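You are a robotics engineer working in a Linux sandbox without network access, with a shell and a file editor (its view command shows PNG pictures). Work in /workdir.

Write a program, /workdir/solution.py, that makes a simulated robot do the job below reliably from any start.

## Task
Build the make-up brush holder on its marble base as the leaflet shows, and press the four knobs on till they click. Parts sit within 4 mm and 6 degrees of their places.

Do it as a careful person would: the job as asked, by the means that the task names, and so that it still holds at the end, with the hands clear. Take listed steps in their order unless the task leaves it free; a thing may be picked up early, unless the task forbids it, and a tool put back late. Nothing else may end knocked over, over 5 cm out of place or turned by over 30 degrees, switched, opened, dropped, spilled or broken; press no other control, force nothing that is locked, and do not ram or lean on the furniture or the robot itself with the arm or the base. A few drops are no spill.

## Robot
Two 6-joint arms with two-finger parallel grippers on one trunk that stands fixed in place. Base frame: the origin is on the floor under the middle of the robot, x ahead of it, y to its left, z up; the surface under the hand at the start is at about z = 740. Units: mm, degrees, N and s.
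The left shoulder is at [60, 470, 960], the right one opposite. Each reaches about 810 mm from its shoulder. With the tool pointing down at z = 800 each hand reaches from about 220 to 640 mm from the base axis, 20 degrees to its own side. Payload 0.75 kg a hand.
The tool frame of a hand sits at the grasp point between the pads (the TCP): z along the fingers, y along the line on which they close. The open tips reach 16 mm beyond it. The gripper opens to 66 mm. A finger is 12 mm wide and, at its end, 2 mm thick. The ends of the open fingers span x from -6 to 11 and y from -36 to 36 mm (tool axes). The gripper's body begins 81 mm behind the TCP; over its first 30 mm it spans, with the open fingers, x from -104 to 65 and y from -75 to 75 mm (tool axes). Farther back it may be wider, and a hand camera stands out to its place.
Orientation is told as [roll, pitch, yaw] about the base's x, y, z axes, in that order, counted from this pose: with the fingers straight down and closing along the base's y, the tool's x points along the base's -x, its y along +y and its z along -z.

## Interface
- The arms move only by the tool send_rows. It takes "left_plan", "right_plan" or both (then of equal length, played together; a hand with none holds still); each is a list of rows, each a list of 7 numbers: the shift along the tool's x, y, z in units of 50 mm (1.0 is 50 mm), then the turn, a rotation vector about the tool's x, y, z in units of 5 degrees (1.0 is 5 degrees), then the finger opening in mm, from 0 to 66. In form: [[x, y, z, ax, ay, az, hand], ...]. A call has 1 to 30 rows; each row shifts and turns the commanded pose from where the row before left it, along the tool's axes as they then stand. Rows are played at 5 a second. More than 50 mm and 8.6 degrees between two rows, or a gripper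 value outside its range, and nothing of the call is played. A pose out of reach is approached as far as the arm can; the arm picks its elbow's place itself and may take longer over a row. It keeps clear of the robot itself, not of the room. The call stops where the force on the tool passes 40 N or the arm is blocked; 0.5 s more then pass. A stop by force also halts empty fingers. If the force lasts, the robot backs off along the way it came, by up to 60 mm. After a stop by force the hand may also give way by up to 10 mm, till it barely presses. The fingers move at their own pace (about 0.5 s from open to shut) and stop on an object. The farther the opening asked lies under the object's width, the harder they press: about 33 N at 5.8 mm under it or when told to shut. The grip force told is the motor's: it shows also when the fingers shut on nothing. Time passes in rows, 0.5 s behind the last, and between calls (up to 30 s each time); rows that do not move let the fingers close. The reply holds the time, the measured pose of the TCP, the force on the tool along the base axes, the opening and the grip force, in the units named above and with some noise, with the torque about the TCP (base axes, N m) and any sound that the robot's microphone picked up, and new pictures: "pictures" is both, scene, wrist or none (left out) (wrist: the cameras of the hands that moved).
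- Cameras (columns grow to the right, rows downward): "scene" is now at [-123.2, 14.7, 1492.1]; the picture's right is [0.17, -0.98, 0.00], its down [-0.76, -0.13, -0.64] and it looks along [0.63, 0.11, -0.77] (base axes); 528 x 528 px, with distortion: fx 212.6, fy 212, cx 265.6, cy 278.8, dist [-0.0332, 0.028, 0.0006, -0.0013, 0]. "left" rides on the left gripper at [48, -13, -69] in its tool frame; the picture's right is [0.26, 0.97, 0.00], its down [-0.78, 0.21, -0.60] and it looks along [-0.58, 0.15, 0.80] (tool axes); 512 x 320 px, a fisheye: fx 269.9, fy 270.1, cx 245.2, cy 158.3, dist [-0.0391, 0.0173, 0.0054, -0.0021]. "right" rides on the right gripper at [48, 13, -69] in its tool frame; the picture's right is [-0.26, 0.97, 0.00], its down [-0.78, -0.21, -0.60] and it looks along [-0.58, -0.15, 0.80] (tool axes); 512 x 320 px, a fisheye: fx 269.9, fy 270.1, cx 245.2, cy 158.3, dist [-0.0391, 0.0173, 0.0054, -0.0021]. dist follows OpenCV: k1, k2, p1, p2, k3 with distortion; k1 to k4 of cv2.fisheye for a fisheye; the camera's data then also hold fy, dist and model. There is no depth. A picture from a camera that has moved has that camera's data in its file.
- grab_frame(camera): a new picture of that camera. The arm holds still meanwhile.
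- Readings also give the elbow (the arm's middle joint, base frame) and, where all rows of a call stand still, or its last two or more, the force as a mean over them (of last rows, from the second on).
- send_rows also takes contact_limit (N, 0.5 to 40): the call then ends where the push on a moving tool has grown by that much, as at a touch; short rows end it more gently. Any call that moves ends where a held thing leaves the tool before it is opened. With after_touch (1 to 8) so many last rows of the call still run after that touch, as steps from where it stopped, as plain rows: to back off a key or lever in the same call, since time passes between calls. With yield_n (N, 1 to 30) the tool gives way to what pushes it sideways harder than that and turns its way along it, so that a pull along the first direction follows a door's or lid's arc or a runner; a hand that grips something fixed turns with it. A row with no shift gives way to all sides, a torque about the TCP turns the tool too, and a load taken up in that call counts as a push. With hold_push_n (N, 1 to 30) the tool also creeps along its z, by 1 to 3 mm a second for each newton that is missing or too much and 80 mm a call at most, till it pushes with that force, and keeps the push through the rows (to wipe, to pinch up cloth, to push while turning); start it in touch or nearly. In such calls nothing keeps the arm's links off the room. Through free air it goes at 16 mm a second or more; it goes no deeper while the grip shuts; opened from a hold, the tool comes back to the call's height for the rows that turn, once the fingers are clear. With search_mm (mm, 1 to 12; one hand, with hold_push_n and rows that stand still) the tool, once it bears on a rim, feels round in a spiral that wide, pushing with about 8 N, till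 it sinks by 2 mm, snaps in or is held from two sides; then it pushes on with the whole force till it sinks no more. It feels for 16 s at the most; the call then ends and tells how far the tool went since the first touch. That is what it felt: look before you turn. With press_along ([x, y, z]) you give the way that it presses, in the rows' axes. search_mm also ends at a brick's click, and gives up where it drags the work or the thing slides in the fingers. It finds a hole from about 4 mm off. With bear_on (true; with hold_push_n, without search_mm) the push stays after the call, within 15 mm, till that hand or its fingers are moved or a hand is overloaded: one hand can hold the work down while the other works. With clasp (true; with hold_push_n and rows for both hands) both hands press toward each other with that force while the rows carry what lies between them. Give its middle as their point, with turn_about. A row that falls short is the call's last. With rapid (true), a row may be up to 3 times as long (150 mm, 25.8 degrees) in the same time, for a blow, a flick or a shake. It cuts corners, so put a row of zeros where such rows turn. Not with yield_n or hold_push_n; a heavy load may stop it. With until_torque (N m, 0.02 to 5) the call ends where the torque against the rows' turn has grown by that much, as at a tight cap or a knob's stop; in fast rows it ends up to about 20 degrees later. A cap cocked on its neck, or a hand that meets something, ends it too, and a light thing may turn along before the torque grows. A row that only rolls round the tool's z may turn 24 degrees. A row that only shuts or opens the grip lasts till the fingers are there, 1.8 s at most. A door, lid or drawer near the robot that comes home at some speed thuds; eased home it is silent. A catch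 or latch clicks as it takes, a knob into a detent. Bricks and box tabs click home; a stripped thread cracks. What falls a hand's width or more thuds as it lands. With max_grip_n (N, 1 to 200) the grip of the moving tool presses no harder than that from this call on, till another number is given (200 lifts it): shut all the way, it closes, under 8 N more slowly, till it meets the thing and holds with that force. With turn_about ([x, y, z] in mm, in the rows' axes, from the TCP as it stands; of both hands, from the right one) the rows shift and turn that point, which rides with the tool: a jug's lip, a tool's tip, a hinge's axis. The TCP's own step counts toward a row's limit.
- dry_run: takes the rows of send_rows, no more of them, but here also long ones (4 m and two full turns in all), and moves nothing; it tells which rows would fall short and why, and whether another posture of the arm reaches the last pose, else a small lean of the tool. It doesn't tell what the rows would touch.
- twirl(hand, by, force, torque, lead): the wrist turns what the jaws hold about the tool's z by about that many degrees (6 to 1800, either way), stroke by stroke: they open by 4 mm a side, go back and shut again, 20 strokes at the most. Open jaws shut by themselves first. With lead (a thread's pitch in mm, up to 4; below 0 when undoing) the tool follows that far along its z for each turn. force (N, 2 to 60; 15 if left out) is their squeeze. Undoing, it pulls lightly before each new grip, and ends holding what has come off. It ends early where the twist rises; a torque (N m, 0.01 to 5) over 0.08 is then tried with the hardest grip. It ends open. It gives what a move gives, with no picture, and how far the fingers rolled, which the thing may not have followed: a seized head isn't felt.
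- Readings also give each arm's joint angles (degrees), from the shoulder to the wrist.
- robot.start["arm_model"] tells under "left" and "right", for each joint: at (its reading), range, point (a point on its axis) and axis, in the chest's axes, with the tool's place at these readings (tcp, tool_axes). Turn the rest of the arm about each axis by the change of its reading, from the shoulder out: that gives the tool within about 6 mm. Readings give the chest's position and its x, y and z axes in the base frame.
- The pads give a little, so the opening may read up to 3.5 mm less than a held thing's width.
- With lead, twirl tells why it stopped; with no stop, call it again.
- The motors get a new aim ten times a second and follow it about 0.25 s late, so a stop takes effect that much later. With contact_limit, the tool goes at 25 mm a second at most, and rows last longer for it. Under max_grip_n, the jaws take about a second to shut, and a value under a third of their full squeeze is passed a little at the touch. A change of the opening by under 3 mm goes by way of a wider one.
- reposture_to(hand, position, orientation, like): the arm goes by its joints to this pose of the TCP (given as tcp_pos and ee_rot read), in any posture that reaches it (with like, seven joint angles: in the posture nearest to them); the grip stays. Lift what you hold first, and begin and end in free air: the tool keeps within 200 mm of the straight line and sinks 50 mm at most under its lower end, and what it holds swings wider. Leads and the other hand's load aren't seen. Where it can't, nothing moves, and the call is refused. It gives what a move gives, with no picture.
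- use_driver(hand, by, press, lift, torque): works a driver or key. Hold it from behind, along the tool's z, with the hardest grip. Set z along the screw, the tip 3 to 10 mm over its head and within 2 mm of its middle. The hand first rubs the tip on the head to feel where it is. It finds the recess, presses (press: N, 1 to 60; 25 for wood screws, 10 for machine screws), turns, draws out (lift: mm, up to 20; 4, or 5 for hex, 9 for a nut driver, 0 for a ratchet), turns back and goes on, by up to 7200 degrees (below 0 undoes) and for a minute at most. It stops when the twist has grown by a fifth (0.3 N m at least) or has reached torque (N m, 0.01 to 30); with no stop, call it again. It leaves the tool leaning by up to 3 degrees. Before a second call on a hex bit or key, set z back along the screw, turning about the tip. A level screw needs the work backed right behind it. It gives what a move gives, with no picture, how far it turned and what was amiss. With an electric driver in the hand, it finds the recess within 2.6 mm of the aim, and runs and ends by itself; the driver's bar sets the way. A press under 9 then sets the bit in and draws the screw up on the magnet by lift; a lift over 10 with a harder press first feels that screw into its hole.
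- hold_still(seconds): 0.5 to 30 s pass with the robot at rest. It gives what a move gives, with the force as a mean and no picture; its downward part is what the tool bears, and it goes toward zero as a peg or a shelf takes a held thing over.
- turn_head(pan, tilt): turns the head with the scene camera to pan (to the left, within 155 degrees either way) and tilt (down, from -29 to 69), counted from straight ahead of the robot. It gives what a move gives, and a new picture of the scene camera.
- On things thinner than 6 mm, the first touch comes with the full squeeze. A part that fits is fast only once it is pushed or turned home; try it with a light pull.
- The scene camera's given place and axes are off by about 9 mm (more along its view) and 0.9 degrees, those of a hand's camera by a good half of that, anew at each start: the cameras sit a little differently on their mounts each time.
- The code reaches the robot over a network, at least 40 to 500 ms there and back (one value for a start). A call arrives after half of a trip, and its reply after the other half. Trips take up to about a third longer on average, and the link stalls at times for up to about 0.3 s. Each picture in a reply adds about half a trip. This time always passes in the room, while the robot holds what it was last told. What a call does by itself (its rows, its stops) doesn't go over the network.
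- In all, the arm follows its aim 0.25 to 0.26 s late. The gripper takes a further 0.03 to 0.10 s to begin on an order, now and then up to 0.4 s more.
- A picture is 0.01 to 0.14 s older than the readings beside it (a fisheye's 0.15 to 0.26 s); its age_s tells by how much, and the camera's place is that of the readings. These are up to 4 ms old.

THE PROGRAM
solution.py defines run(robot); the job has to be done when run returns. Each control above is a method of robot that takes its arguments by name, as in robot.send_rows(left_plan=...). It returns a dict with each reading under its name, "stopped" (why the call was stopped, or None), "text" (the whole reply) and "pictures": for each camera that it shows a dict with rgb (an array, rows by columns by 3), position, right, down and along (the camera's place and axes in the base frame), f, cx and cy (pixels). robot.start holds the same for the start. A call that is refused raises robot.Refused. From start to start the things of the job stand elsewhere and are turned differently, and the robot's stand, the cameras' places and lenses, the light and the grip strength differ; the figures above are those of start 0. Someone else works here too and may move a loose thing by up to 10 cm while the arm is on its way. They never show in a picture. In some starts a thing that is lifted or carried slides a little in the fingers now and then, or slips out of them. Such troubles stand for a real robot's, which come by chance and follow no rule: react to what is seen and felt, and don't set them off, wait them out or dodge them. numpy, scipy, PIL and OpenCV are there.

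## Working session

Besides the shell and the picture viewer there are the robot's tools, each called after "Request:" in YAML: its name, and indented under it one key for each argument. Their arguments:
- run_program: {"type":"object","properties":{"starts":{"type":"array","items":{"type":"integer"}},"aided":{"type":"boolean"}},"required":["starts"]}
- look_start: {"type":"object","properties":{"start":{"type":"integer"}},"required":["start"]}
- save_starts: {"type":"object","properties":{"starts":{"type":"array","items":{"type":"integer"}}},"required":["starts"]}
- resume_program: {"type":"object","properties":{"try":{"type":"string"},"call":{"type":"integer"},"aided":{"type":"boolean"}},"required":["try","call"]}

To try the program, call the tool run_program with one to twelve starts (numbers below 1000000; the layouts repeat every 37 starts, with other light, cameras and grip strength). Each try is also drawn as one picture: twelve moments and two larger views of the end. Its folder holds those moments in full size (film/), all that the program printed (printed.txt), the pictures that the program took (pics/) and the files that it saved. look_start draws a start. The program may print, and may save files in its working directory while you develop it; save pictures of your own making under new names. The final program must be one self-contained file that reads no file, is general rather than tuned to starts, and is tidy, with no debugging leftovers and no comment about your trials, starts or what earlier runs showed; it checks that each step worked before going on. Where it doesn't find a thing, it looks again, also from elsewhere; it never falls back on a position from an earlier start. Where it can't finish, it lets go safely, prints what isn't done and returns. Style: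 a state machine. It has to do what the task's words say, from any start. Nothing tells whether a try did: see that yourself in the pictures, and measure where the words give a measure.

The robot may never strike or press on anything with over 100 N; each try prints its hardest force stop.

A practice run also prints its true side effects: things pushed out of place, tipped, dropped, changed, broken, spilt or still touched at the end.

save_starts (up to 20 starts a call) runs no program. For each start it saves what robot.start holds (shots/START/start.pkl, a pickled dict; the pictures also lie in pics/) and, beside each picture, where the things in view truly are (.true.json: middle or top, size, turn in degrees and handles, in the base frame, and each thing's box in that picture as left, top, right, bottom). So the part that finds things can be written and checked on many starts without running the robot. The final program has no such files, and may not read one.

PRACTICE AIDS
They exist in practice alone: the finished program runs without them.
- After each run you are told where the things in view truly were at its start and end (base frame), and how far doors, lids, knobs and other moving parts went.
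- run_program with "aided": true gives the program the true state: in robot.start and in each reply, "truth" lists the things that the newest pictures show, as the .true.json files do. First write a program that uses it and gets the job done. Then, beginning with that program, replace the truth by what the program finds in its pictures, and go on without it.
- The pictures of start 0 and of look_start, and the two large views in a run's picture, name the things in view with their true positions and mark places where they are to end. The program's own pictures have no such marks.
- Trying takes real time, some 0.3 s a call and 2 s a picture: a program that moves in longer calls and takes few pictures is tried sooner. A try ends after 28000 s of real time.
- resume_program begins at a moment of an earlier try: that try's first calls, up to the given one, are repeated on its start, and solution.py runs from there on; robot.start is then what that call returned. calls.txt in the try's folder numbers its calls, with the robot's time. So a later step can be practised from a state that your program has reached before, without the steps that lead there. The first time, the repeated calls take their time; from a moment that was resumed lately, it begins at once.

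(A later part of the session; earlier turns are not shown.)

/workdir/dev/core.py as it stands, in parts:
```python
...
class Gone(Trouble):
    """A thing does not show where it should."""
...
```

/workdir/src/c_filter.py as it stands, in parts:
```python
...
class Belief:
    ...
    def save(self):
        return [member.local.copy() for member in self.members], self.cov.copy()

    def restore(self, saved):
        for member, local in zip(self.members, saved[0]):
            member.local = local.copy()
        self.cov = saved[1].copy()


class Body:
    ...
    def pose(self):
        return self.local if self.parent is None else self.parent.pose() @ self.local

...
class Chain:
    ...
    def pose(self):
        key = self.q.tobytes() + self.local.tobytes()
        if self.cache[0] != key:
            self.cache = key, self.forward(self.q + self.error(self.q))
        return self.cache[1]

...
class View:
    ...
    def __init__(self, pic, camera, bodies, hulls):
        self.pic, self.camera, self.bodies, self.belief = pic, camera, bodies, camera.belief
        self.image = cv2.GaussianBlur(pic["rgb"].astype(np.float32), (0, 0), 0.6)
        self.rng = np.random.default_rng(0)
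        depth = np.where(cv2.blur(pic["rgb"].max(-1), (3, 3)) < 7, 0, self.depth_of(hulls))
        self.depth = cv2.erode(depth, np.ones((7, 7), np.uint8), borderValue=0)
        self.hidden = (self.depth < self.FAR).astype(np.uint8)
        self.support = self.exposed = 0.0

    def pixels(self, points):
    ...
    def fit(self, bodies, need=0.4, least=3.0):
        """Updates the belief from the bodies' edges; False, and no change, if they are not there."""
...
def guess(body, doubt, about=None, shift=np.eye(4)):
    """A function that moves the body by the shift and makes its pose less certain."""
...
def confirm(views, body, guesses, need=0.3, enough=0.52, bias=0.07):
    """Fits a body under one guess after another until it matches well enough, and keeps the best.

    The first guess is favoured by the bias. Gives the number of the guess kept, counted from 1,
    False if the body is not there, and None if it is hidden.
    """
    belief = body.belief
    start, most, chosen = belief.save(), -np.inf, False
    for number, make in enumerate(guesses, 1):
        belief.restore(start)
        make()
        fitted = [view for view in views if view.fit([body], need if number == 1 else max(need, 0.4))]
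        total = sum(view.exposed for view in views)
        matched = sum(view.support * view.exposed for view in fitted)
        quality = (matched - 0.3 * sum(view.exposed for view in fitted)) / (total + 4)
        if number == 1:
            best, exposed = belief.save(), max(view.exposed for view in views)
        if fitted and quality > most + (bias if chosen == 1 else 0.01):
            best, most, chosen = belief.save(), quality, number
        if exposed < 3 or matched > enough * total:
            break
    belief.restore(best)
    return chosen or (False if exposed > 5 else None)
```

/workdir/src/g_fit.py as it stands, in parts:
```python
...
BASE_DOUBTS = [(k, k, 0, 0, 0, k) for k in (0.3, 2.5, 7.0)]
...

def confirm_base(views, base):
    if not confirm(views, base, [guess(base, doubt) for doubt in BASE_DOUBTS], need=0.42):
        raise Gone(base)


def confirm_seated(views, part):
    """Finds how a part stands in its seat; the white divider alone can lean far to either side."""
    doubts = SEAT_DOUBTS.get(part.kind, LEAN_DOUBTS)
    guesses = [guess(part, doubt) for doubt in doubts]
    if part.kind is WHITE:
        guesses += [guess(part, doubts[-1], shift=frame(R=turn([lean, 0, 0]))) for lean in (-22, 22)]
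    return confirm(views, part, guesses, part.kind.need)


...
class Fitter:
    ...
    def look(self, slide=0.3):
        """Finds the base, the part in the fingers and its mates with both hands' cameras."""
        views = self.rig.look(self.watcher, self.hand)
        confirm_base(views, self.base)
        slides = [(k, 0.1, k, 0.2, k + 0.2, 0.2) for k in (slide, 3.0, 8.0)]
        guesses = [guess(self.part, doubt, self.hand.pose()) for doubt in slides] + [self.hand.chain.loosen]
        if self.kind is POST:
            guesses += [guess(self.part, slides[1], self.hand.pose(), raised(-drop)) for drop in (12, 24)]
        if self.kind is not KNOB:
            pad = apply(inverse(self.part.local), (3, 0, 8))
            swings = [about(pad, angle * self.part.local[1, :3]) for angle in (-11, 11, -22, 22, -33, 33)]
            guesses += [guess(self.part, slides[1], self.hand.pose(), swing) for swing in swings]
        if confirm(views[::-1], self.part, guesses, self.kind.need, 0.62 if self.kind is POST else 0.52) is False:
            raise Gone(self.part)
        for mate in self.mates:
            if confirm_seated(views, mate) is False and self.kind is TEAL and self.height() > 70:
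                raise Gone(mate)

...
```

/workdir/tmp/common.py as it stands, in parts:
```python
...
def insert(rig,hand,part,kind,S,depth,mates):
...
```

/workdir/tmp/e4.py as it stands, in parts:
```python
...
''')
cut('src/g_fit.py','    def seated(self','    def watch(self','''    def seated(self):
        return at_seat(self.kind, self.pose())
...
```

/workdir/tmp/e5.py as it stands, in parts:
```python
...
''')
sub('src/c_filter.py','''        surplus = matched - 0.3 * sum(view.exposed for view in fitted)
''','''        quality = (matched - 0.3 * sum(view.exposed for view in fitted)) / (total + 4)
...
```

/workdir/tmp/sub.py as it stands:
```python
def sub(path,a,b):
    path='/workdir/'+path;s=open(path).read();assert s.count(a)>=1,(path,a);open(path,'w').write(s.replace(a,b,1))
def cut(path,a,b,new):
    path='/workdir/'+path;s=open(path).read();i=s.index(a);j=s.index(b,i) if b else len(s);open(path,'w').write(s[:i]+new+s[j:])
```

View /tmp/m.jpg

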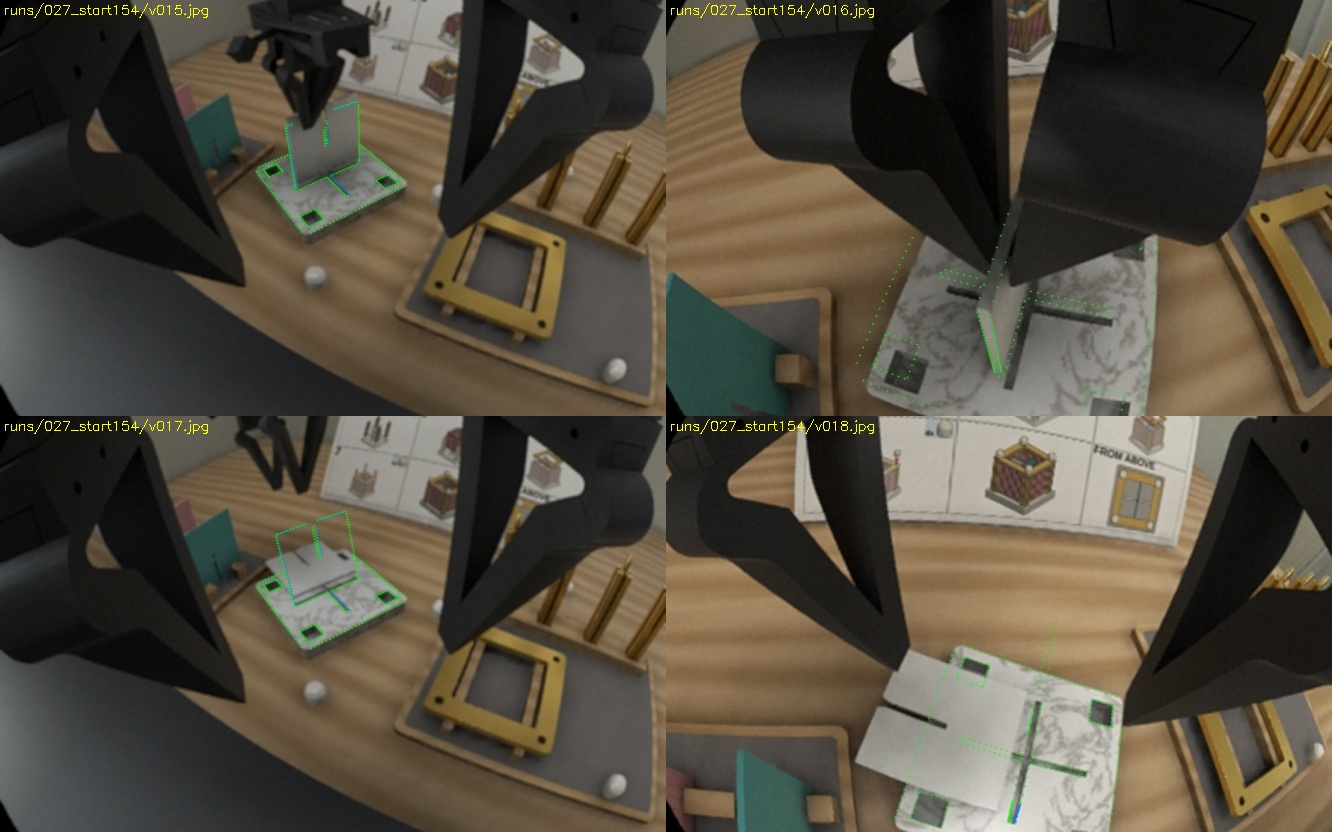

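```bash
cd /workdir && python - <<'E'
import sys;sys.path.insert(0,'tmp')
from sub import *
cut('src/c_filter.py','''    The first guess is favoured by the bias.''',None,'''    The first guess is favoured by the bias. Gives the number of the guess kept, counted from 1,
    False if the body is not there, and None if it is hidden. Each view notes how much of it has matched.
    """
    belief = body.belief
    start, most, chosen = belief.save(), -np.inf, False
    for number, make in enumerate(guesses, 1):
        belief.restore(start)
        make()
        fitted = [view for view in views if view.fit([body], need if number == 1 else max(need, 0.4))]
        total = sum(view.exposed for view in views)
        matches = [view.support * view.exposed * (view in fitted) for view in views]
        quality = (sum(matches) - 0.3 * sum(view.exposed for view in fitted)) / (total + 4)
        if number == 1:
            best, exposed = (belief.save(), matches), max(view.exposed for view in views)
        if fitted and quality > most + (bias if chosen == 1 else 0.01):
            best, most, chosen = (belief.save(), matches), quality, number
        if exposed < 3 or sum(matches) > enough * total:
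            break
    belief.restore(best[0])
    for view, matched in zip(views, best[1]):
        view.matched = matched
    return chosen or (False if exposed > 5 else None)
''')
sub('src/c_filter.py','        self.support = self.exposed = 0.0\n','        self.support = self.exposed = self.matched = 0.0\n')
cut('src/g_fit.py','def confirm_base(views, base):','def confirm_seated','''def confirm_base(views, base):
    """Finds the base, which may have been pushed, and with it the errors of the arms that look at it."""
    guesses = [guess(base, doubt) for doubt in BASE_DOUBTS] + [view.camera.parent.parent.loosen for view in views]
    if not confirm(views, base, guesses, need=0.42):
        raise Gone(base)


''')
sub('src/g_fit.py','''        guesses = [guess(self.part, doubt, self.hand.pose()) for doubt in slides] + [self.hand.chain.loosen]
''','''        guesses = [guess(self.part, doubt, self.hand.pose()) for doubt in slides]
        guesses += [hand.chain.loosen for hand, view in zip((self.watcher, self.hand), views) if view.matched < 8]
''')
E
awk '/== release top frame/{p=1} p&&/pick|TROUBLE|note_knobs|study|knob  /' runs/027_start32/log.txt | head -34 | cut -c1-170; grep note_knobs runs/027_start32/log.txt | head -6;  grep note_knobs runs/027_start36/log.txt | head -8; awk '/== release top frame/{p=1} p&&/pick|TROUBLE|study|knob  /' runs/027_start34/log.txt | head -9 | cut -c1-250
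```

```text
[386 611s] pick knob right [543.4 -37.4 740. ] lean 0 tilt 32
       v119 knob  r:0.61/9 r!0.11/10 r!0.32/10 r!0.29/10 r!0.24/13 r!0.23/9; knob  r:0.60/9 r!0.22/12 r!0.26/12 r!0.23/13 r!0.21/16 r!0.28/10;
       v121 marbl  l:0.87/13 r!0.00/0; knob  r:0.55/6 l:0.55/4; top  l:0.71/38 r:0.71/20;
       v123 marbl  l:0.84/13 r!0.00/0; knob  r:0.51/6 l:0.65/4; top  l:0.71/36 r:0.70/22;
       v125 marbl  l:0.81/13 r!0.00/0; knob  r:0.57/6 l:0.57/4; top  l:0.68/26 r:0.71/23;
       v127 marbl  l:0.83/13 r!0.00/0; knob  l:0.67/8 r:0.69/9;
[413 656s] pick knob right [ 313.7 -356.5  740. ] lean 0 tilt 32
       v129 knob  r:0.49/8 r!0.23/9 r!0.24/13 r!0.28/10 r!0.10/11 r!0.27/11; knob  r:0.43/9 r!0.20/9 r!0.21/16 r!0.20/15 r!0.19/11 r!0.21/13;
       v131 marbl  l:0.85/18 r!0.00/0; knob  r:0.51/6 l:0.72/4; top  l:0.73/28 r:0.74/23;
       v133 marbl  l:0.83/18 r!0.00/0; knob  r:0.55/6 l:0.67/4; top  l:0.71/23 r:0.72/22;
       v135 marbl  l:0.83/18 r!0.00/0; knob  r:0.50/6 l:0.70/4; top  l:0.68/17 r:0.68/19;
       v137 marbl  l:0.85/17 r!0.00/0; knob  l:0.77/8 r:0.59/9;
[439 699s] pick knob right [ 420.5 -251.   740. ] lean 0 tilt 15
[442 706s] TROUBLE Toppled('the knob may lie on its side')
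[442 706s] == study
       v140 knob  r:0.60/9 r:0.60/8 r:0.54/10 r!0.33/8 r:0.41/8 r:0.62/7 r!0.31/11 r!0.33/8 r!0.36/9 r!0.29/12 r!0.34/9 r!0.29/8 r!0.25/12 r!0.27/12 r!0.33/8 r!0.28/10 r:
[452 730s] study True [ 425.5 -254.9  748.4] lean 90 -94
[452 730s] pick knob right [ 426.  -246.9  748.4] lean 90 tilt 46
       v143 knob  r:0.57/9 r:0.40/6 r:0.42/9 r!0.36/10 r!0.27/12 r!0.32/13; knob  r:0.54/9 r!0.37/5 r!0.39/9 r!0.32/9 r!0.24/13 r!0.29/16;
       v145 marbl  l:0.63/5 r!0.00/0; knob  r:0.41/6 l:0.60/5 r!0.39/6 l:0.61/6 r!0.40/7 l:0.60/5; top  l:0.65/30 r:0.65/31;
       v147 marbl  l:0.65/5 r!0.00/0; knob  r:0.38/6 l:0.66/5 r:0.43/6 l:0.65/5; top  l:0.66/30 r:0.64/35;
       v149 marbl  l:0.60/5 r!0.00/0; knob  r:0.43/6 l:0.70/6; top  l:0.63/28 r:0.67/34;
       v151 marbl  l:0.67/5 r!0.00/0; knob  l:0.66/9 r:0.55/9;
[481 781s] note_knobs
[484 785s] note_knobs
[489 793s] note_knobs
[492 797s] note_knobs [ 533. -175.]
[492 797s] pick knob right [ 533.2 -174.8  740. ] lean 0 tilt 15
       v157 knob  r:0.61/8 r!0.36/11 r!0.31/12 r!0.28/10 r!0.14/9 r!0.27/9; knob #7 r:0.55/9 r!0.24/14 r!0.25/16 r!0.27/11 r!0.24/9 r!0.36/9;
[497 805s] TROUBLE Gone('the knob is not where it should be')
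[500 809s] note_knobs [ 534. -176.]
[500 809s] pick knob right [ 533.6 -176.2  740. ] lean 0 tilt 15
       v160 knob  r:0.65/7 r:0.42/11 r!0.34/12 r!0.30/10 r!0.21/9 r!0.36/8; knob #7 r:0.50/9 r!0.24/14 r!0.24/16 r!0.25/11 r!0.21/9 r!0.39/9;
[505 816s] TROUBLE Gone('the knob is not where it should be')
[11 13s] note_knobs
[14 17s] note_knobs
[23 29s] note_knobs [ 312. -363.]
[26 33s] note_knobs [ 314. -356.] [543. -37.] [ 420. -251.]
[40 59s] note_knobs [ 314. -356.] [543. -37.] [ 420. -251.]
[481 781s] note_knobs
[11 13s] note_knobs [353.  37.]
[14 17s] note_knobs [350.  31.] [330. -98.]
[23 27s] note_knobs [350.  24.] [ 330. -104.]
[26 31s] note_knobs [348.  32.] [ 326. -101.] [ 614. -107.]
[59 86s] note_knobs [264. -71.] [330. -97.] [620. -97.]
[516 798s] note_knobs
[519 802s] note_knobs
[522 807s] note_knobs
[443 678s] pick knob left [ 299.1 -148.   740. ] lean 0 tilt 32
[448 691s] TROUBLE Toppled('the knob may lie on its side')
[448 691s] == study
[458 712s] study True [ 294.7 -149.7  748.8] lean 0 57
[458 712s] pick knob left [ 294.7 -149.7  740.8] lean 0 tilt 32
[461 719s] TROUBLE Toppled('the knob may lie on its side')
[461 719s] == study
[470 732s] study True [ 294.3 -149.2  748.7] lean 0 -111
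[470 732s] pick knob left [ 294.3 -149.2  740.7] lean 0 tilt 32
```

```bash
cd /workdir && wc -l src/*.py && cat src/h_job.py
```

```text
   148 src/a_geom.py
   279 src/b_shapes.py
   380 src/c_filter.py
   121 src/ca_find.py
    80 src/cb_hunt.py
   215 src/d_hand.py
   191 src/e_plan.py
   189 src/f_parts.py
   357 src/g_fit.py
   494 src/h_job.py
  2454 total


# ---------------------------------------------------------------- where the base should stand

def strain(rig, places):
    """How hard the arms find it to reach all seats of a base at these places (x, y, yaw)."""
    terms = []
    for hand, askew_cost, limit, scale in ((rig.left, -0.8, 490, 25), (rig.right, 1.1, 610, 40)):
        x, y = (places[:, :2] - hand.chain.shoulder[:2]).T
        askew = abs(wrap(places[:, 2] - np.degrees(np.arctan2(y, x)), 90))
        terms.append(np.maximum(np.hypot(x, y) + askew_cost * askew - limit, 0) / scale)
    return np.hypot(*terms)


def inset_in(outline, points):
    """How far the points lie inside a convex outline that runs anticlockwise."""
    along = unit(np.roll(outline, -1, 0) - outline)
    inward = np.c_[-along[:, 1], along[:, 0]]
    return (points @ inward.T - (outline * inward).sum(1)).min(-1)


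def off_path(points, start, ends):
    """The distances of points from the lines that lead from a start to each end."""
    way = ends - start
    t = np.clip((points - start) @ way.T / (np.square(way).sum(1) + 1e-9), 0, 1)
    return np.linalg.norm(points[:, None] - start - t[..., None] * way, axis=-1)


def plan_slide(rig, base, goal):
    """The hand and the grasp, on a free socket's wall, with which the base can be slid to the goal."""
    things, options = rig.obstacles(base), []
    path = [base.pose(), *between(base.pose(), goal, 50, 15)]
    for hand, (cost, grasp) in itertools.product(rig.hands, BASE.grasps):
        spare = min(15, *(ease(hand, T @ grasp) for T in path))
        trailing = norm((path[0] @ grasp)[:2, 3] - goal[:2, 3]) - norm(path[0][:2, 3] - goal[:2, 3])
        if spare > 1:
            options.append((cost - spare + 0.15 * trailing, len(options), hand, grasp))
    for _, _, hand, grasp in sorted(options)[:20]:
        if min(room(backed(T @ grasp, back), 18, things) for T in path for back in (0, 40)) > 4:
            return hand, grasp
    return None


def base_goals(rig, base, table, knobs):
    """Poses to which the base can be slid, better than its own and best first, with the knobs in the way."""
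    here = np.r_[base.place()[:2], yaw_of(base.pose())]
    yaws = here[2] + np.arange(-28, 29, 7)
    places = np.array(list(itertools.product(range(250, 560, 10), range(-30, 230, 10), yaws)))
    spots = np.reshape([knob.place()[:2] for knob in knobs], (-1, 2))
    in_way = off_path(spots, here[:2], places[:, :2]) < 105
    cost = (strain(rig, places) ** 2 + np.linalg.norm(places[:, :2] - here[:2], axis=1) / 300
            + abs(places[:, 2] - here[2]) / 100 + 0.5 * in_way.sum(0))
    slight = (np.linalg.norm(places[:, :2] - here[:2], axis=1) < 25) & (abs(places[:, 2] - here[2]) < 12)
    cost[slight | (inset_in(table, places[:, :2]) < 72)] = np.inf
    fixtures = [thing for thing in rig.obstacles() if not isinstance(thing, Part)]
    rim = square(BASE_HALF, -12, np.linspace(-60, 45, 8))
    needed = min(10.0, clearance(apply(base.pose(), rim), fixtures) - 1)
    for k in np.argsort(cost)[:(cost < 0.8 * strain(rig, here[None])[0] ** 2 - 0.2).sum()]:
        goal = frame((*places[k, :2], base.place()[2]), yaw=places[k, 2])
        if all(clearance(apply(T, rim), fixtures, 12) >= needed for T in between(base.pose(), goal, 20, 7)[::-1]):
            yield goal, [knob for knob, near in zip(knobs, in_way[:, k]) if near]


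# ---------------------------------------------------------------- the job

ORDER = [WHITE, TEAL] + [POST] * 4 + [PANE] * 4 + [FRAME] + [KNOB] * 4
SURVEY = [("left", 280, 330, 0), ("left", 280, 110, 0), ("right", 280, -330, 0), ("right", 280, -110, 0),
          ("right", 390, -220, 0), ("right", 390, -430, 0), ("right", 330, -60, 30), ("left", 390, 220, 0),
          ("left", 330, 60, -30), ("left", 390, 430, 0), ("right", 250, -220, -40), ("right", 420, -130, 50)]


class Build:
    """The job as a state machine: each state is a method that returns the next state."""

    MOST_ATTEMPTS, MOST_SETBACKS = 14, 7

    def __init__(self, robot):
        self.rig = rig = Rig(robot)
        self.base, self.leaflet = Part(rig, BASE), rig.add("leaflet", leaflet_shape())
        self.rack, self.board = rig.add("rack", RACK), rig.add("board", BOARD)
        self.parts = [Part(rig, kind) for kind in ORDER]
        for slot, plate in enumerate(self.of(TEAL) + self.of(WHITE) + self.of(PANE)):
            plate.put(self.rack, frame((0, 40 * slot, 13)), [1.2, 0.7, 0.3, 1.5, 0.1, 0.5])
        for y, post in zip((84, 28, -28, -84), self.of(POST)):
            post.put(self.board, frame((0, y, 12)), [0.4, 0.4, 0.3, 0.3, 0.3, 1.0])
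        self.of(FRAME)[0].put(self.board, frame((-100, 55, 21)), [1.0, 1.0, 0.3, 0.1, 0.1, 1.0])
        self.table, self.leaflet_score, self.misses = np.zeros((0, 2)), 0.5, []
        self.part = self.hand = self.fitter = self.trouble = self.last_seen = None
        self.slides = self.setbacks = 0

    def run(self):
        state = self.wake
        while state:
            try:
                state = state()
            except (Trouble, self.rig.robot.Refused) as trouble:
                self.trouble, self.setbacks = trouble, self.setbacks + 1
                if state == self.finish:
                    state = self.report
                elif state == self.give_up:
                    state = self.finish
                else:
                    state = self.recover if self.setbacks <= self.MOST_SETBACKS else self.give_up

    # What is known

    def of(self, kind):
        return [part for part in self.parts if part.kind is kind]

    def built(self, kind):
        return [part for part in self.of(kind) if part.seat is not None]

    def loose(self, kind):
        return [part for part in self.of(kind) if part.seat is None and part.found()]

    def due(self):
        """The sort of part that the leaflet asks for next."""
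        return next((part.kind for part in self.parts if part.seat is None), None)

    def members(self, holder):
        return [part for part in self.parts if part.parent is holder and part.placed]

    def vacancy(self, kind, hand):
        """The next seat for a part (as poses in the base's frame), its mates and the points to watch."""
        posts = self.built(POST)
        if kind is WHITE:
            return [frame(-GROOVE_DEPTH * UP, yaw=yaw) for yaw in QUARTERS], [], [(-37, 0, 6), (37, 0, 6), (0, 0, 40)]
        if kind is TEAL:
            white, = self.built(WHITE)
            return [white.seat @ frame(yaw=yaw) for yaw in (90, 270)], [white], [(0, 0, z) for z in (6, 40, 80)]
        if kind is FRAME:
            return [frame(POST_TOP * UP, yaw=yaw) for yaw in QUARTERS], posts, square(PITCH, 18, (PITCH,))
        free = [place for place in square(PITCH, 0, (0 if kind is PANE else PITCH,))
                if all(norm(part.seat[:2, 3] - place[:2]) > 9 for part in self.built(kind))]
        place = max(free, key=lambda place: norm(apply(self.base.pose(), place) - hand.chain.shoulder))
        if kind is POST:
            return [frame(place - SOCKET_DEPTH * UP, yaw=yaw) for yaw in QUARTERS], [], [(0, 0, 13), (0, 0, 32)]
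        if kind is PANE:
            mates = [post for post in posts if norm(post.seat[:2, 3] - place[:2]) < 50]
            return [frame(place, yaw=bearing(place) + yaw) for yaw in (90, 270)], mates, [(-38, 0, 85), (38, 0, 85)]
        top = place + (POST_TOP + FRAME_HEIGHT + 1) * UP
        return [frame(top, yaw=yaw) for yaw in range(0, 360, 20)], self.built(FRAME), [(0, 0, 8), (0, 0, 25)]

    # Looking round

    def take_in(self, hand):
        """Notes all that the hand's camera shows of the table and of the things not yet found."""
        if not hand.calibrated:
            self.rig.calibrate(hand)
        view, = self.rig.look(hand)
        colours = Colours(view, self.rig.woods)
        for holder in (self.base, self.board, self.rack):
            edged = [body for body in (holder, *self.members(holder)) if len(body.shape.rows)]
            if edged and holder.placed:
                view.fit(edged, need=0.45, least=12)
            elif edged:
                locate(colours, holder, self.members(holder), BASE_HEIGHT * (holder is self.base))
        dots = self.leaflet.shape.dots + (0, 0, TABLE_Z, 0, 0)
        for place in colours.spot(dots, lambda places: abs(places[:, 2]) < 50, self.leaflet_score)[:1]:
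            self.leaflet.put(None, frame((*place[:2], TABLE_Z), yaw=place[2]), np.zeros(6))
            self.leaflet_score = colours.score(dots, place[None])[0]
        bare = np.r_[self.table, colours.table()].astype(np.float32)
        self.table = cv2.convexHull(bare)[:, 0].astype(float) if len(bare) else self.table
        self.note_knobs(colours)

    def note_knobs(self, colours):
        """Notes the loose knobs in a picture, passing over what other things and earlier misses account for."""
        taken, eye = [knob for knob in self.of(KNOB) if knob.parent is not None], colours.view.camera.place()
        holders = [holder for holder in (self.board, self.rack) if holder.placed]
        fitted = np.reshape([knob.centre() for knob in taken], (-1, 3))
        for xy in colours.knobs(KNOB.shape):
            place = np.array([*xy, TABLE_Z + 9 * (clearance(np.array([(*xy, TABLE_Z + 4)]), holders) < 0)])
            top = place[None] + 14 * UP
            others = [thing for thing in self.rig.obstacles() if thing not in self.of(KNOB) or thing in taken]
            if blocked(eye, top, others)[0] or (off_path(fitted, eye, top) < 18).any():
                continue
            free = [knob for knob in self.of(KNOB) if knob not in taken]
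            apart = [norm(knob.place() - place) if knob.placed else 32 for knob in free]
            if free and min(apart) <= 32 and sum(norm(miss - place) < 14 for miss in self.misses) < 2:
                taken.append(free[int(np.argmin(apart))])
                taken[-1].put(None, frame(place), [8, 8, 0.5, 0, 0, 0])
                taken[-1].studied = False

    def missing(self):
        """What has to be found before the job can go on."""
        wanted = [self.base] + [part for part in self.parts if part.seat is None and part.kind is not KNOB]
        return [part for part in wanted if not part.found()] or (self.due() is KNOB and not self.loose(KNOB))

    def nearest_hand(self, place):
        empty = [hand for hand in self.rig.hands if not hand.load]
        return min(empty, key=lambda hand: norm(hand.chain.shoulder - place))

    def refind(self, thing):
        """Looks down on the place of a thing that may have been moved. False if it is not found."""
        place, yaw, members = thing.place(), yaw_of(thing.pose()), self.members(thing)
        hand = self.nearest_hand(place)
        go_look(hand, np.mean([body.place() for body in members or [thing]], 0) + 20 * UP, 300, 58)
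        colours = Colours(self.rig.look(hand)[0], self.rig.woods)

        def near(places):
            return (np.linalg.norm(places[:, :2] - place[:2], axis=1) < 170) & (abs(wrap(places[:, 2] - yaw)) < 44)

        if thing in self.of(KNOB):
            thing.placed = False
            self.note_knobs(colours)
            return thing.placed
        found = locate(colours, thing, members, BASE_HEIGHT * (thing is self.base), near)
        if thing is self.base:
            self.note_knobs(colours)
        return found

    def shoot_round(self, centre, distance):
        """Views of a place from three sides."""
        hand, shots = self.nearest_hand(centre), []

        def merit(eye):
            return min([220] + [norm(eye - shot.view.camera.place()) for shot in shots]) / 60

        for stand in self.rig.stands:
            go_look(hand, centre, distance, 55, merit=merit)
            shots.append(self.rig.shoot(hand, stand))
        return shots

    # The states

    def wake(self):
        for hand in self.rig.hands:
            hand.jump(rest_pose(hand))
        return self.survey

    def survey(self):
        """Looks over the table, and from further places while something is missing."""
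        for number, (side, x, y, heading) in enumerate(SURVEY):
            if not self.missing() and (number > 3 or self.part):
                return self.place_base
            hand = getattr(self.rig, side)
            hand.opening = 66.0
            travel(hand, frame((x, y, TABLE_Z + 280), hand_axes(heading)))
            self.take_in(hand)
        if self.missing():
            raise Trouble("a part was not found")
        return self.place_base

    def place_base(self):
        """Slides the base to where both arms reach all of it, unless it stands well enough."""
        rig, base = self.rig, self.base
        if strain(rig, np.array([[*base.place()[:2], yaw_of(base.pose())]]))[0] < 0.9 or self.slides > 5:
            return self.fetch
        for goal, knobs in itertools.islice(base_goals(rig, base, self.table, self.loose(KNOB)), 25):
            plan = plan_slide(rig, base, goal)
            if plan:
                self.slides += 1
                if knobs:
                    self.restage(knobs[0], goal)
                else:
                    self.slide_base(*plan, goal)
                return self.survey
        return self.fetch

    def slide_base(self, hand, grasp, goal):
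        base = self.part = self.base
        self.hand = hand
        make_way(hand, *(T @ grasp for T in between(base.pose(), goal, 50, 15)))
        reach_for(hand, base, grasp, 18.0, 15)
        close_on(hand, base)
        base.join(hand.tool)
        hand.glide(goal @ inverse(base.local), step=7, free=False)
        self.leave_base()
        base.placed = self.refind(base)

    def leave_base(self):
        T = self.base.pose()
        self.base.put(None, frame((*T[:2, 3], TABLE_Z + BASE_HEIGHT), yaw=yaw_of(T)), [5, 5, 0.4, 0.15, 0.15, 6])
        let_go(self.hand)

    def free_spots(self, part, goal):
        """Spots of bare table in easy reach that lie off the base's way to the goal, best first."""
        rig, spots = self.rig, TABLE_CELLS[::2, ::2].reshape(-1, 3)
        size = norm(np.subtract(*part.shape.span())) / 2
        spots = spots[(inset_in(self.table, spots[:, :2]) > size + 18)
                      & (off_path(spots[:, :2], self.base.place()[:2], goal[None, :2, 3])[:, 0] > size + 133)]
        reach = np.min([np.linalg.norm((spots - hand.chain.shoulder)[:, :2], axis=1) for hand in rig.hands], 0)
        cost = np.maximum(abs(reach - 470) - 80, 0) + 0.25 * np.linalg.norm(spots - part.place(), axis=1)
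        wanted = max(42, size + 12)
        free = [spot for spot in spots[np.argsort(cost)] if clearance(spot[None], rig.obstacles(part), 100) > wanted]
        return distinct(np.reshape(free, (-1, 3)), 45.0, 25)

    def handy(self, part, T):
        """Whether the part could be taken to its seat from this pose."""
        before = part.parent, part.local
        part.parent, part.local = None, T
        grasp = self.best_plan(part)[3]
        part.parent, part.local = before
        return grasp is not None

    def restage(self, part, goal):
        """Moves a part to a free spot of the table, where it is out of the way and easier to take."""
        options = {hand: list(grips(hand, part)) for hand in self.rig.hands}
        self.part, self.hand, self.fitter, self.last_seen = part, None, None, part.centre()
        for spot in self.free_spots(part, goal):
            for poses in stages(part, spot):
                plans = [(*plan_move(hand, part, poses, options[hand]), hand) for hand in options]
                _, grasp, index, hand = max(plans, key=lambda plan: plan[0])
                if grasp is not None and (part.kind is not self.due() or self.handy(part, poses[index])):
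                    self.hand = hand
                    pick(hand, part, grasp)
                    return set_down(hand, poses[index])
        raise Trouble(f"the {part.name} or its seat is out of reach")

    def best_plan(self, part):
        """The score, hand and grasp that suit the part and its seat best, and what is known of that seat."""
        plans = []
        for hand in self.rig.hands:
            seats, mates, sights = self.vacancy(part.kind, hand)
            score, grasp, index = plan_move(hand, part, [self.base.pose() @ seat for seat in seats])
            plans.append((score, part, hand, grasp, seats[index or 0], mates, sights))
        return max(plans, key=lambda plan: plan[0])

    def fetch(self):
        """Picks up a part of the sort that is due: one that is astray first, and of the knobs the hardest to reach."""
        kind, self.fitter = self.due(), None
        if kind is None:
            return self.finish
        parts = sorted(self.loose(kind), key=lambda part: (part.parent is not None, -lean_of(part.pose()) // 20))
        plans = map(self.best_plan, parts)
        if kind is KNOB:
            plan = min(plans, key=lambda plan: plan[0])
        else:
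            plan = next((plan for plan in plans if plan[3] is not None), None)
        if plan is None or plan[3] is None:
            self.setbacks += 1
            self.restage(plan[1] if plan else parts[0], self.base.pose())
            return self.fetch if self.setbacks <= self.MOST_SETBACKS else self.give_up
        _, self.part, self.hand, grasp, *target = plan
        self.last_seen = self.part.centre()
        pick(self.hand, self.part, grasp)
        self.fitter = Fitter(self.hand, self.base, *target)
        self.rig.sounds = ""
        self.fitter.watch()
        return self.carry

    def carry(self):
        f = self.fitter
        if not f.engaged():
            travel(f.hand, f.tool(raised(f.kind.entry + 12)))
        f.look(slide=2.0)
        return self.seat

    def seat(self):
        """Makes one attempt to seat the part and looks at what came of it; now and then from a new side."""
        f = self.fitter
        if f.attempts >= (4 if f.kind is KNOB else self.MOST_ATTEMPTS):
            self.trouble, self.setbacks = f"the {f.kind.name} would not go in", self.setbacks + 1
            if f.kind is not KNOB or self.setbacks > self.MOST_SETBACKS:
                return self.give_up
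            self.put_back()
            return self.study
        f.attempts += 1
        home = ROUTINES[f.kind](f, f.attempts - 1)
        f.look(slide=0.8)
        if home if f.kind is KNOB else f.seated() and (home or f.kind is not WHITE):
            return self.release
        return self.seat if f.attempts % 3 else self.change_view

    def change_view(self):
        f = self.fitter
        f.watch(shun=f.watcher.camera.place())
        return self.carry

    def release(self):
        f = self.fitter
        resting = f.seat @ lean_white(f) if f.kind is WHITE else f.seat
        f.part.seat = f.seat
        f.part.put(self.base, resting, SEAT_DOUBTS.get(f.kind, LEAN_DOUBTS)[0 if f.kind is WHITE else -1])
        let_go(f.hand)
        return self.check

    def check(self):
        """Sees that the part has stayed in its seat."""
        f = self.fitter
        f.hand.grip(66.0, 2)
        views = self.rig.look(f.watcher, f.hand)
        confirm_base(views, self.base)
        if confirm_seated(views, f.part) is False:
            raise Gone(f.part)
        if f.kind is TEAL and confirm_seated(views, f.mates[0]) is False:
            self.part, self.last_seen = f.mates[0], f.mates[0].centre()
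            raise Gone(self.part)
        self.setbacks, self.fitter = 0, None
        return self.survey

    def recover(self):
        """After a setback: keeps what is still held, and has the things concerned found again."""
        hand, part, trouble = self.hand, self.part, self.trouble
        load = hand.load if hand else None
        if load is self.base:
            self.leave_base()
        elif load and hand.holds(load.kind):
            return self.carry_on
        elif load:
            self.last_seen = part.centre()
            part.go_back()
            if part.kind is KNOB:
                part.put(None, frame((*self.last_seen[:2], TABLE_Z)), np.zeros(6))
            let_go(hand)
        for hand in self.rig.hands:
            if room(hand.pose(), hand.width, self.rig.obstacles()) < 15:
                let_go(hand)
        self.fitter = None
        if isinstance(trouble, Gone) and trouble.thing is self.base or part is self.base:
            self.base.placed = self.refind(self.base)
        elif part is None:
            pass
        elif part.kind is KNOB:
            self.misses += [part.place()] * isinstance(trouble, Gone)
            if isinstance(trouble, Toppled) or part.seat is None and self.refind(part) and load:
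                return self.study
        elif load or part.parent not in (self.board, self.rack) or self.setbacks > 1 or not self.refind(part.parent):
            return self.search
        return self.survey

    def carry_on(self):
        """Goes on with the part that is still in the fingers."""
        if self.fitter is None:
            self.put_back()
            return self.survey
        if isinstance(self.trouble, Gone) and self.trouble.thing is self.base:
            self.refind(self.base)
        return self.change_view

    def study(self):
        """Looks at a knob from three sides to tell whether it stands, or how it lies."""
        knob = self.part
        views = [shot.view for shot in self.shoot_round(knob.centre(), 120)]
        guesses = [guess(knob, KNOB_DOUBT, frame(knob.centre()))] + knob_guesses(knob)
        knob.placed = knob.studied = bool(confirm(views, knob, guesses, enough=1.0, bias=0.0))
        return self.survey

    def search(self):
        """Finds a part that has gone missing, and any of its neighbours that it has upset."""
        lost, centre = self.part, np.array([*self.last_seen[:2], TABLE_Z + 40])
        shots = self.shoot_round(centre, 240 if self.setbacks % 2 else 320)
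        views = [shot.view for shot in shots]
        near = [part for part in self.parts if part.seat is None and part.kind is not KNOB and part is not lost
                and part.placed and norm(part.centre() - centre) < 190]
        for part in near:
            part.placed = confirm(views, part, [guess(part, doubt) for doubt in LEAN_DOUBTS], need=0.36) is not False
        if lost.placed:
            found = confirm(views, lost, [guess(lost, doubt) for doubt in LEAN_DOUBTS], need=0.48)
            lost.placed = bool(found) and False not in [shot.shows(lost) for shot in shots]
        seat, lost.seat = lost.seat, lost.seat if lost.placed else None
        for part in sorted([lost] + near, key=lambda part: part.kind is not FRAME):
            if not part.placed:
                part.placed = Hunt(shots, part, self.rig.obstacles()).find(centre, 200) or part is not lost
        if not lost.placed:
            raise Trouble(f"the {lost.name} was not found")
        if seat is not None and at_seat(lost.kind, inverse(self.base.pose() @ seat) @ lost.pose()):
            lost.seat = seat
            lost.put(self.base, seat, LEAN_DOUBTS[-1])
        return self.survey

    def put_back(self):
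        holder, local = self.part.origin
        f, self.fitter = self.fitter, None
        if f and f.engaged():
            f.lift(f.kind.entry + 12)
        set_down(self.hand, local if holder is None else holder.pose() @ local)
        if holder is not None:
            self.part.go_back()

    def give_up(self):
        """Puts a part that is still held back where it came from."""
        if self.hand and self.hand.load is self.base:
            self.leave_base()
        elif self.hand and self.hand.load:
            self.put_back()
        return self.finish

    def finish(self):
        for hand in self.rig.hands:
            if hand.load:
                let_go(hand)
        for hand in self.rig.hands:
            hand.opening = 66.0
            travel(hand, rest_pose(hand))
        return self.report

    def report(self):
        left = [part.name for part in self.parts if part.seat is None]
        print(f"Not done ({self.trouble}): " + ", ".join(left) if left else "The holder is built.")


def run(robot):
    Build(robot).run()
```

```bash
cd /workdir && cat src/f_parts.py
```

```text
# ---------------------------------------------------------------- the parts and how they are held

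QUARTERS = (0, 90, 180, 270)
TILTS = (0, 15, 25, 32, 39, 46)
STEEP_TILTS = (-75, -60, -53, 46, 53, 60, 75, 90)  # for parts that lie on their sides
FLAT_TILTS = (-135, -120, -105, -90, 105, 120, 135)  # for those that can only be moved to a better place
POST_TOP = POST_BODY - SOCKET_DEPTH
PIN_LENGTH = POST_HEIGHT - POST_BODY
KNOB_DOUBT = np.array([4, 4, 0.6, 0, 0, 8])


class Kind:
    """A sort of part.

    width is what the fingers read on it, entry the length of its way into the seat and slack how
    high it may stand there; need is the share of its edges that must show.
    Grasps are pairs of a cost and the tool's pose in the part's frame.
    """

    def __init__(self, name, shape, width, entry, slack, grasps):
        self.name, self.shape, self.width, self.entry, self.slack = name, shape, width, entry, slack
        self.opening, self.need = 22.0 if width < 5 else 32.0, 0.3 if shape.faint > 0.07 else 0.24
        self.grasps = sorted(grasps, key=lambda option: option[0])


class Part(Body):
    def __init__(self, rig, kind):
        super().__init__(rig.belief, kind.name, kind.shape)
        self.kind, self.seat, self.origin, self.studied = kind, None, None, False
        rig.things.append(self)

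    def centre(self):
        return apply(self.pose(), np.mean(self.shape.span(), 0))

    def go_back(self):
        """Is taken to be where it was picked up."""
        self.put(*self.origin, [0.6, 0.6, 0.3, 1.0, 1.0, 1.0])


def pinch(point, heading, tilt, pad=(4, 0, 16)):
    """The tool's pose with a point of its pads, by default the tip, at the given point."""
    return frame(point, hand_axes(heading, tilt)) @ frame(-np.array(pad))


def plate_grasps(height, offset):
    return [(0.2 * abs(tilt), frame(yaw=yaw) @ pinch((-offset, 0, height - 19), 0, tilt))
            for yaw in (0, 180) for tilt in (0, -12, 12, -24, 24)]


DIVIDER_GRASPS = plate_grasps(80, 19)
POST_GRASPS = [(0.15 * (tilt + z - 70), pinch((0, 0, z), yaw, tilt, (3, 0, 7)))
               for yaw in QUARTERS for tilt in TILTS for z in (60, 70, 82)]
POST_GRASPS += [(0.2 * abs(tilt) + 2, pinch((0, 0, z), yaw, tilt, (3, 0, 11.5)))
                for yaw in QUARTERS for tilt in STEEP_TILTS + FLAT_TILTS for z in (52, 66, 80)]
FRAME_GRASPS = [(0.15 * tilt, frame(yaw=yaw) @ pinch((0, 45.5 * side, -3), 0, tilt, (5, 0, 16)))
                for yaw in QUARTERS for side in (-1, 1) for tilt in TILTS]
KNOB_GRASPS = [(0.15 * tilt, pinch((0, 0, 3.5 + tilt / 30), yaw, tilt, (3, 0, 15)))
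               for yaw in range(0, 360, 20) for tilt in TILTS]
KNOB_GRASPS += [(0.2 * abs(tilt) + 2, pinch((0, 0, 6.5), yaw, tilt, (3, 0, 12.5)))
                for yaw in range(0, 360, 20) for tilt in STEEP_TILTS + FLAT_TILTS]
KNOB_GRASPS += [(28, frame((0, 0, 8.5), hand_axes(yaw, 90) @ turn([0, 0, roll])) @ frame((-3, 0, -12.5)))
                for yaw in range(0, 360, 10) for roll in (-90, 90)]
BASE_GRASPS = [(0.3 * tilt, frame(yaw=yaw) @ pinch((56.1, y, -6), heading, tilt))
               for yaw in QUARTERS for y in (-PITCH, PITCH) for heading in (-90, 90) for tilt in (0, 12, 24)]

BASE = Kind("marble base", base_shape(), 7.4, 0, 0, BASE_GRASPS)
WHITE = Kind("white divider", plate_shape(DIVIDER_SIZE, OFF_WHITE, GREY, (40, 80), 0.05), 2.0, 4, 2.3, DIVIDER_GRASPS)
TEAL = Kind("teal divider", plate_shape(DIVIDER_SIZE, OFF_TEAL, GREEN, (0, 40)), 2.0, 80, 2.3, DIVIDER_GRASPS)
POST = Kind("post", post_shape(), 15.2, SOCKET_DEPTH, 4.0, POST_GRASPS)
PANE = Kind("pink pane", plate_shape(PANE_SIZE, OFF_PINK, PINK), 2.0, 100, 4.0, plate_grasps(83, 18))
FRAME = Kind("top frame", frame_shape(), 16.4, PIN_LENGTH, 3.5, FRAME_GRASPS)
KNOB = Kind("knob", knob_shape(), 16.6, 10, 3.5, KNOB_GRASPS)


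def lying(part, floor, heading):
    """The pose of a post or knob that lies with its middle over a point of the floor, its head along heading."""
    half = KNOB_RADIUS if part.kind is KNOB else POST_HALF
    return frame(floor + half * UP, yaw=heading) @ frame(R=turn([0, 90, 0])) @ frame(-np.mean(part.shape.span(), 0))


def grips(hand, part):
    """The grasps with which the hand can take the part: cost, degrees to spare, clearance and grasp."""
    things = hand.rig.obstacles(part)
    for cost, grasp in part.kind.grasps:
        G = part.pose() @ grasp
        if G[2, 2] < -0.5 and abs(G[2, 1]) < 0.6:
            spare = min(ease(hand, G), ease(hand, shifted(G, 60 * UP)) + 5, 18)
            free = spare > 0 and min(6, *(room(backed(G, back), part.kind.opening, things) for back in (0, 25, 50)))
            if spare > 0 and free > -0.5:
                yield cost + 15 * abs(G[2, 1]), spare, free, grasp


def plan_move(hand, part, seats, options=None):
    """The best score, grasp and number of a seat (a world pose) for taking the part to one of the seats."""
    kind, things, best = part.kind, hand.rig.obstacles(part), (-np.inf, None, None)
    for cost, spare, free, grasp in grips(hand, part) if options is None else options:
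        if lean_of(part.pose()) < 5 and 17 - cost < best[0]:
            break
        for index, seat in enumerate(seats if 0.6 * spare + free - cost > best[0] else []):
            X = seat @ grasp
            both = min(spare, ease(hand, X), ease(hand, shifted(X, (kind.entry + 12) * UP)) + 3)
            score = 0.6 * both - cost - abs(hand.angles(X)[5]) / 60
            if both > 0 and score + free > best[0]:
                least = min(free, room(X, kind.width + 10, things))
                if least > -0.5 and score + least > best[0]:
                    best = score + least, grasp, index
    return best


def stages(part, spot):
    """The ways in which the part can be left on a spot of the table, each as a list of like poses."""
    if part.kind is KNOB:
        yield [frame(spot, yaw=yaw) for yaw in range(0, 360, 40)]
    if part.kind is POST or part.kind is KNOB and lean_of(part.pose()) > 45:
        for heading in range(0, 360, 30):
            yield [lying(part, spot, heading) @ frame(yaw=yaw) for yaw in QUARTERS]
    if part.kind is FRAME:
        yield [frame(spot, yaw=yaw) for yaw in range(0, 360, 30)]


def sight(hand, part, doubt):
    """Checks with the hand's camera that the part is still there, and finds just where."""
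    view, = hand.rig.look(hand)
    if part.kind is KNOB:
        guesses, bias = [guess(part, KNOB_DOUBT, frame(part.centre()))], 0.1 if part.studied else -0.05
        number = confirm([view], part, guesses + knob_guesses(part), enough=0.72, bias=bias)
    else:
        guesses = [guess(part, k * np.array([1, 1, 0.3, 0.5, 0.5, 0.6]), frame(part.centre())) for k in (doubt, 4)]
        number = confirm([view], part, guesses, need=0.64 if part.kind is BASE else 0.3)
    if not number or Colours(view, hand.rig.woods).shows(part) is False:
        raise Gone(part)
    if number > len(guesses):
        raise Toppled(f"the {part.name} may lie on its side")


def knob_guesses(knob):
    """Guesses that a knob stands, or lies in one of the directions in which it is not thought to."""
    middle, now = knob.centre(), knob.pose()
    floor = middle - (8.0 if lean_of(now) < 45 else KNOB_RADIUS) * UP
    poses = [frame(floor)] + [lying(knob, floor, heading) for heading in range(0, 360, 30)]
    return [guess(knob, KNOB_DOUBT, frame(middle), inverse(now) @ T) for T in poses if T[:3, 2] @ now[:3, 2] < 0.9]


def reach_for(hand, part, grasp, opening, near):
    """Brings the open fingers round the part, with a look from afar and one from near."""
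    make_way(hand, part.pose() @ grasp, backed(part.pose() @ grasp, 60))
    hand.opening = opening + 14
    travel(hand, backed(part.pose() @ grasp, 60))
    sight(hand, part, 1.0)
    hand.opening = opening
    hand.glide(backed(part.pose() @ grasp, near))
    sight(hand, part, 0.3)
    hand.settle(backed(part.pose() @ grasp, near), slack=(near / 15, 2.5))
    hand.glide(part.pose() @ grasp, step=near / 4)


def close_on(hand, part):
    hand.grip(0, 3)
    if not hand.holds(part.kind):
        raise Trouble(f"the fingers missed the {part.name}")
    hand.load = part


def pick(hand, part, grasp):
    """Takes the part and lifts it clear."""
    reach_for(hand, part, grasp, part.kind.opening, 28)
    hand.settle(part.pose() @ grasp, slack=(1.2, 1.5), tries=2)
    close_on(hand, part)
    offset = twist_of(inverse(hand.pose()) @ part.pose() @ grasp) * (1, 0, 1, 0, part.kind is not KNOB, 0)
    part.origin = part.parent, part.local
    part.put(hand.tool, twist(offset) @ inverse(grasp), np.zeros(6))
    part.loosen([0.8, 0.25, 0.8, 0.6, 1.5, 0.6], about=hand.pose())
    start = hand.pose()
    hand.play([hand.angles(shifted(start, z * UP)) for z in (3, 7, 12, 18, 26, 36, 45)], free=False)


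def set_down(hand, T):
    """Lowers the load to a pose and leaves it there."""
    part = hand.load
    above = shifted(T, 25 * UP) @ inverse(part.local)
    make_way(hand, above, T @ inverse(part.local))
    travel(hand, above)
    hand.settle(above)
    hand.glide(shifted(T, -2.5 * UP) @ inverse(part.local), step=4, free=False)
    part.put(None, shifted(T, (part.place() - T[:3, 3]) * (1, 1, 0)), np.zeros(6))
    part.loosen([2, 2, 0.5, 0.1, 0.1, 1], frame(part.place()))
    let_go(hand)
```

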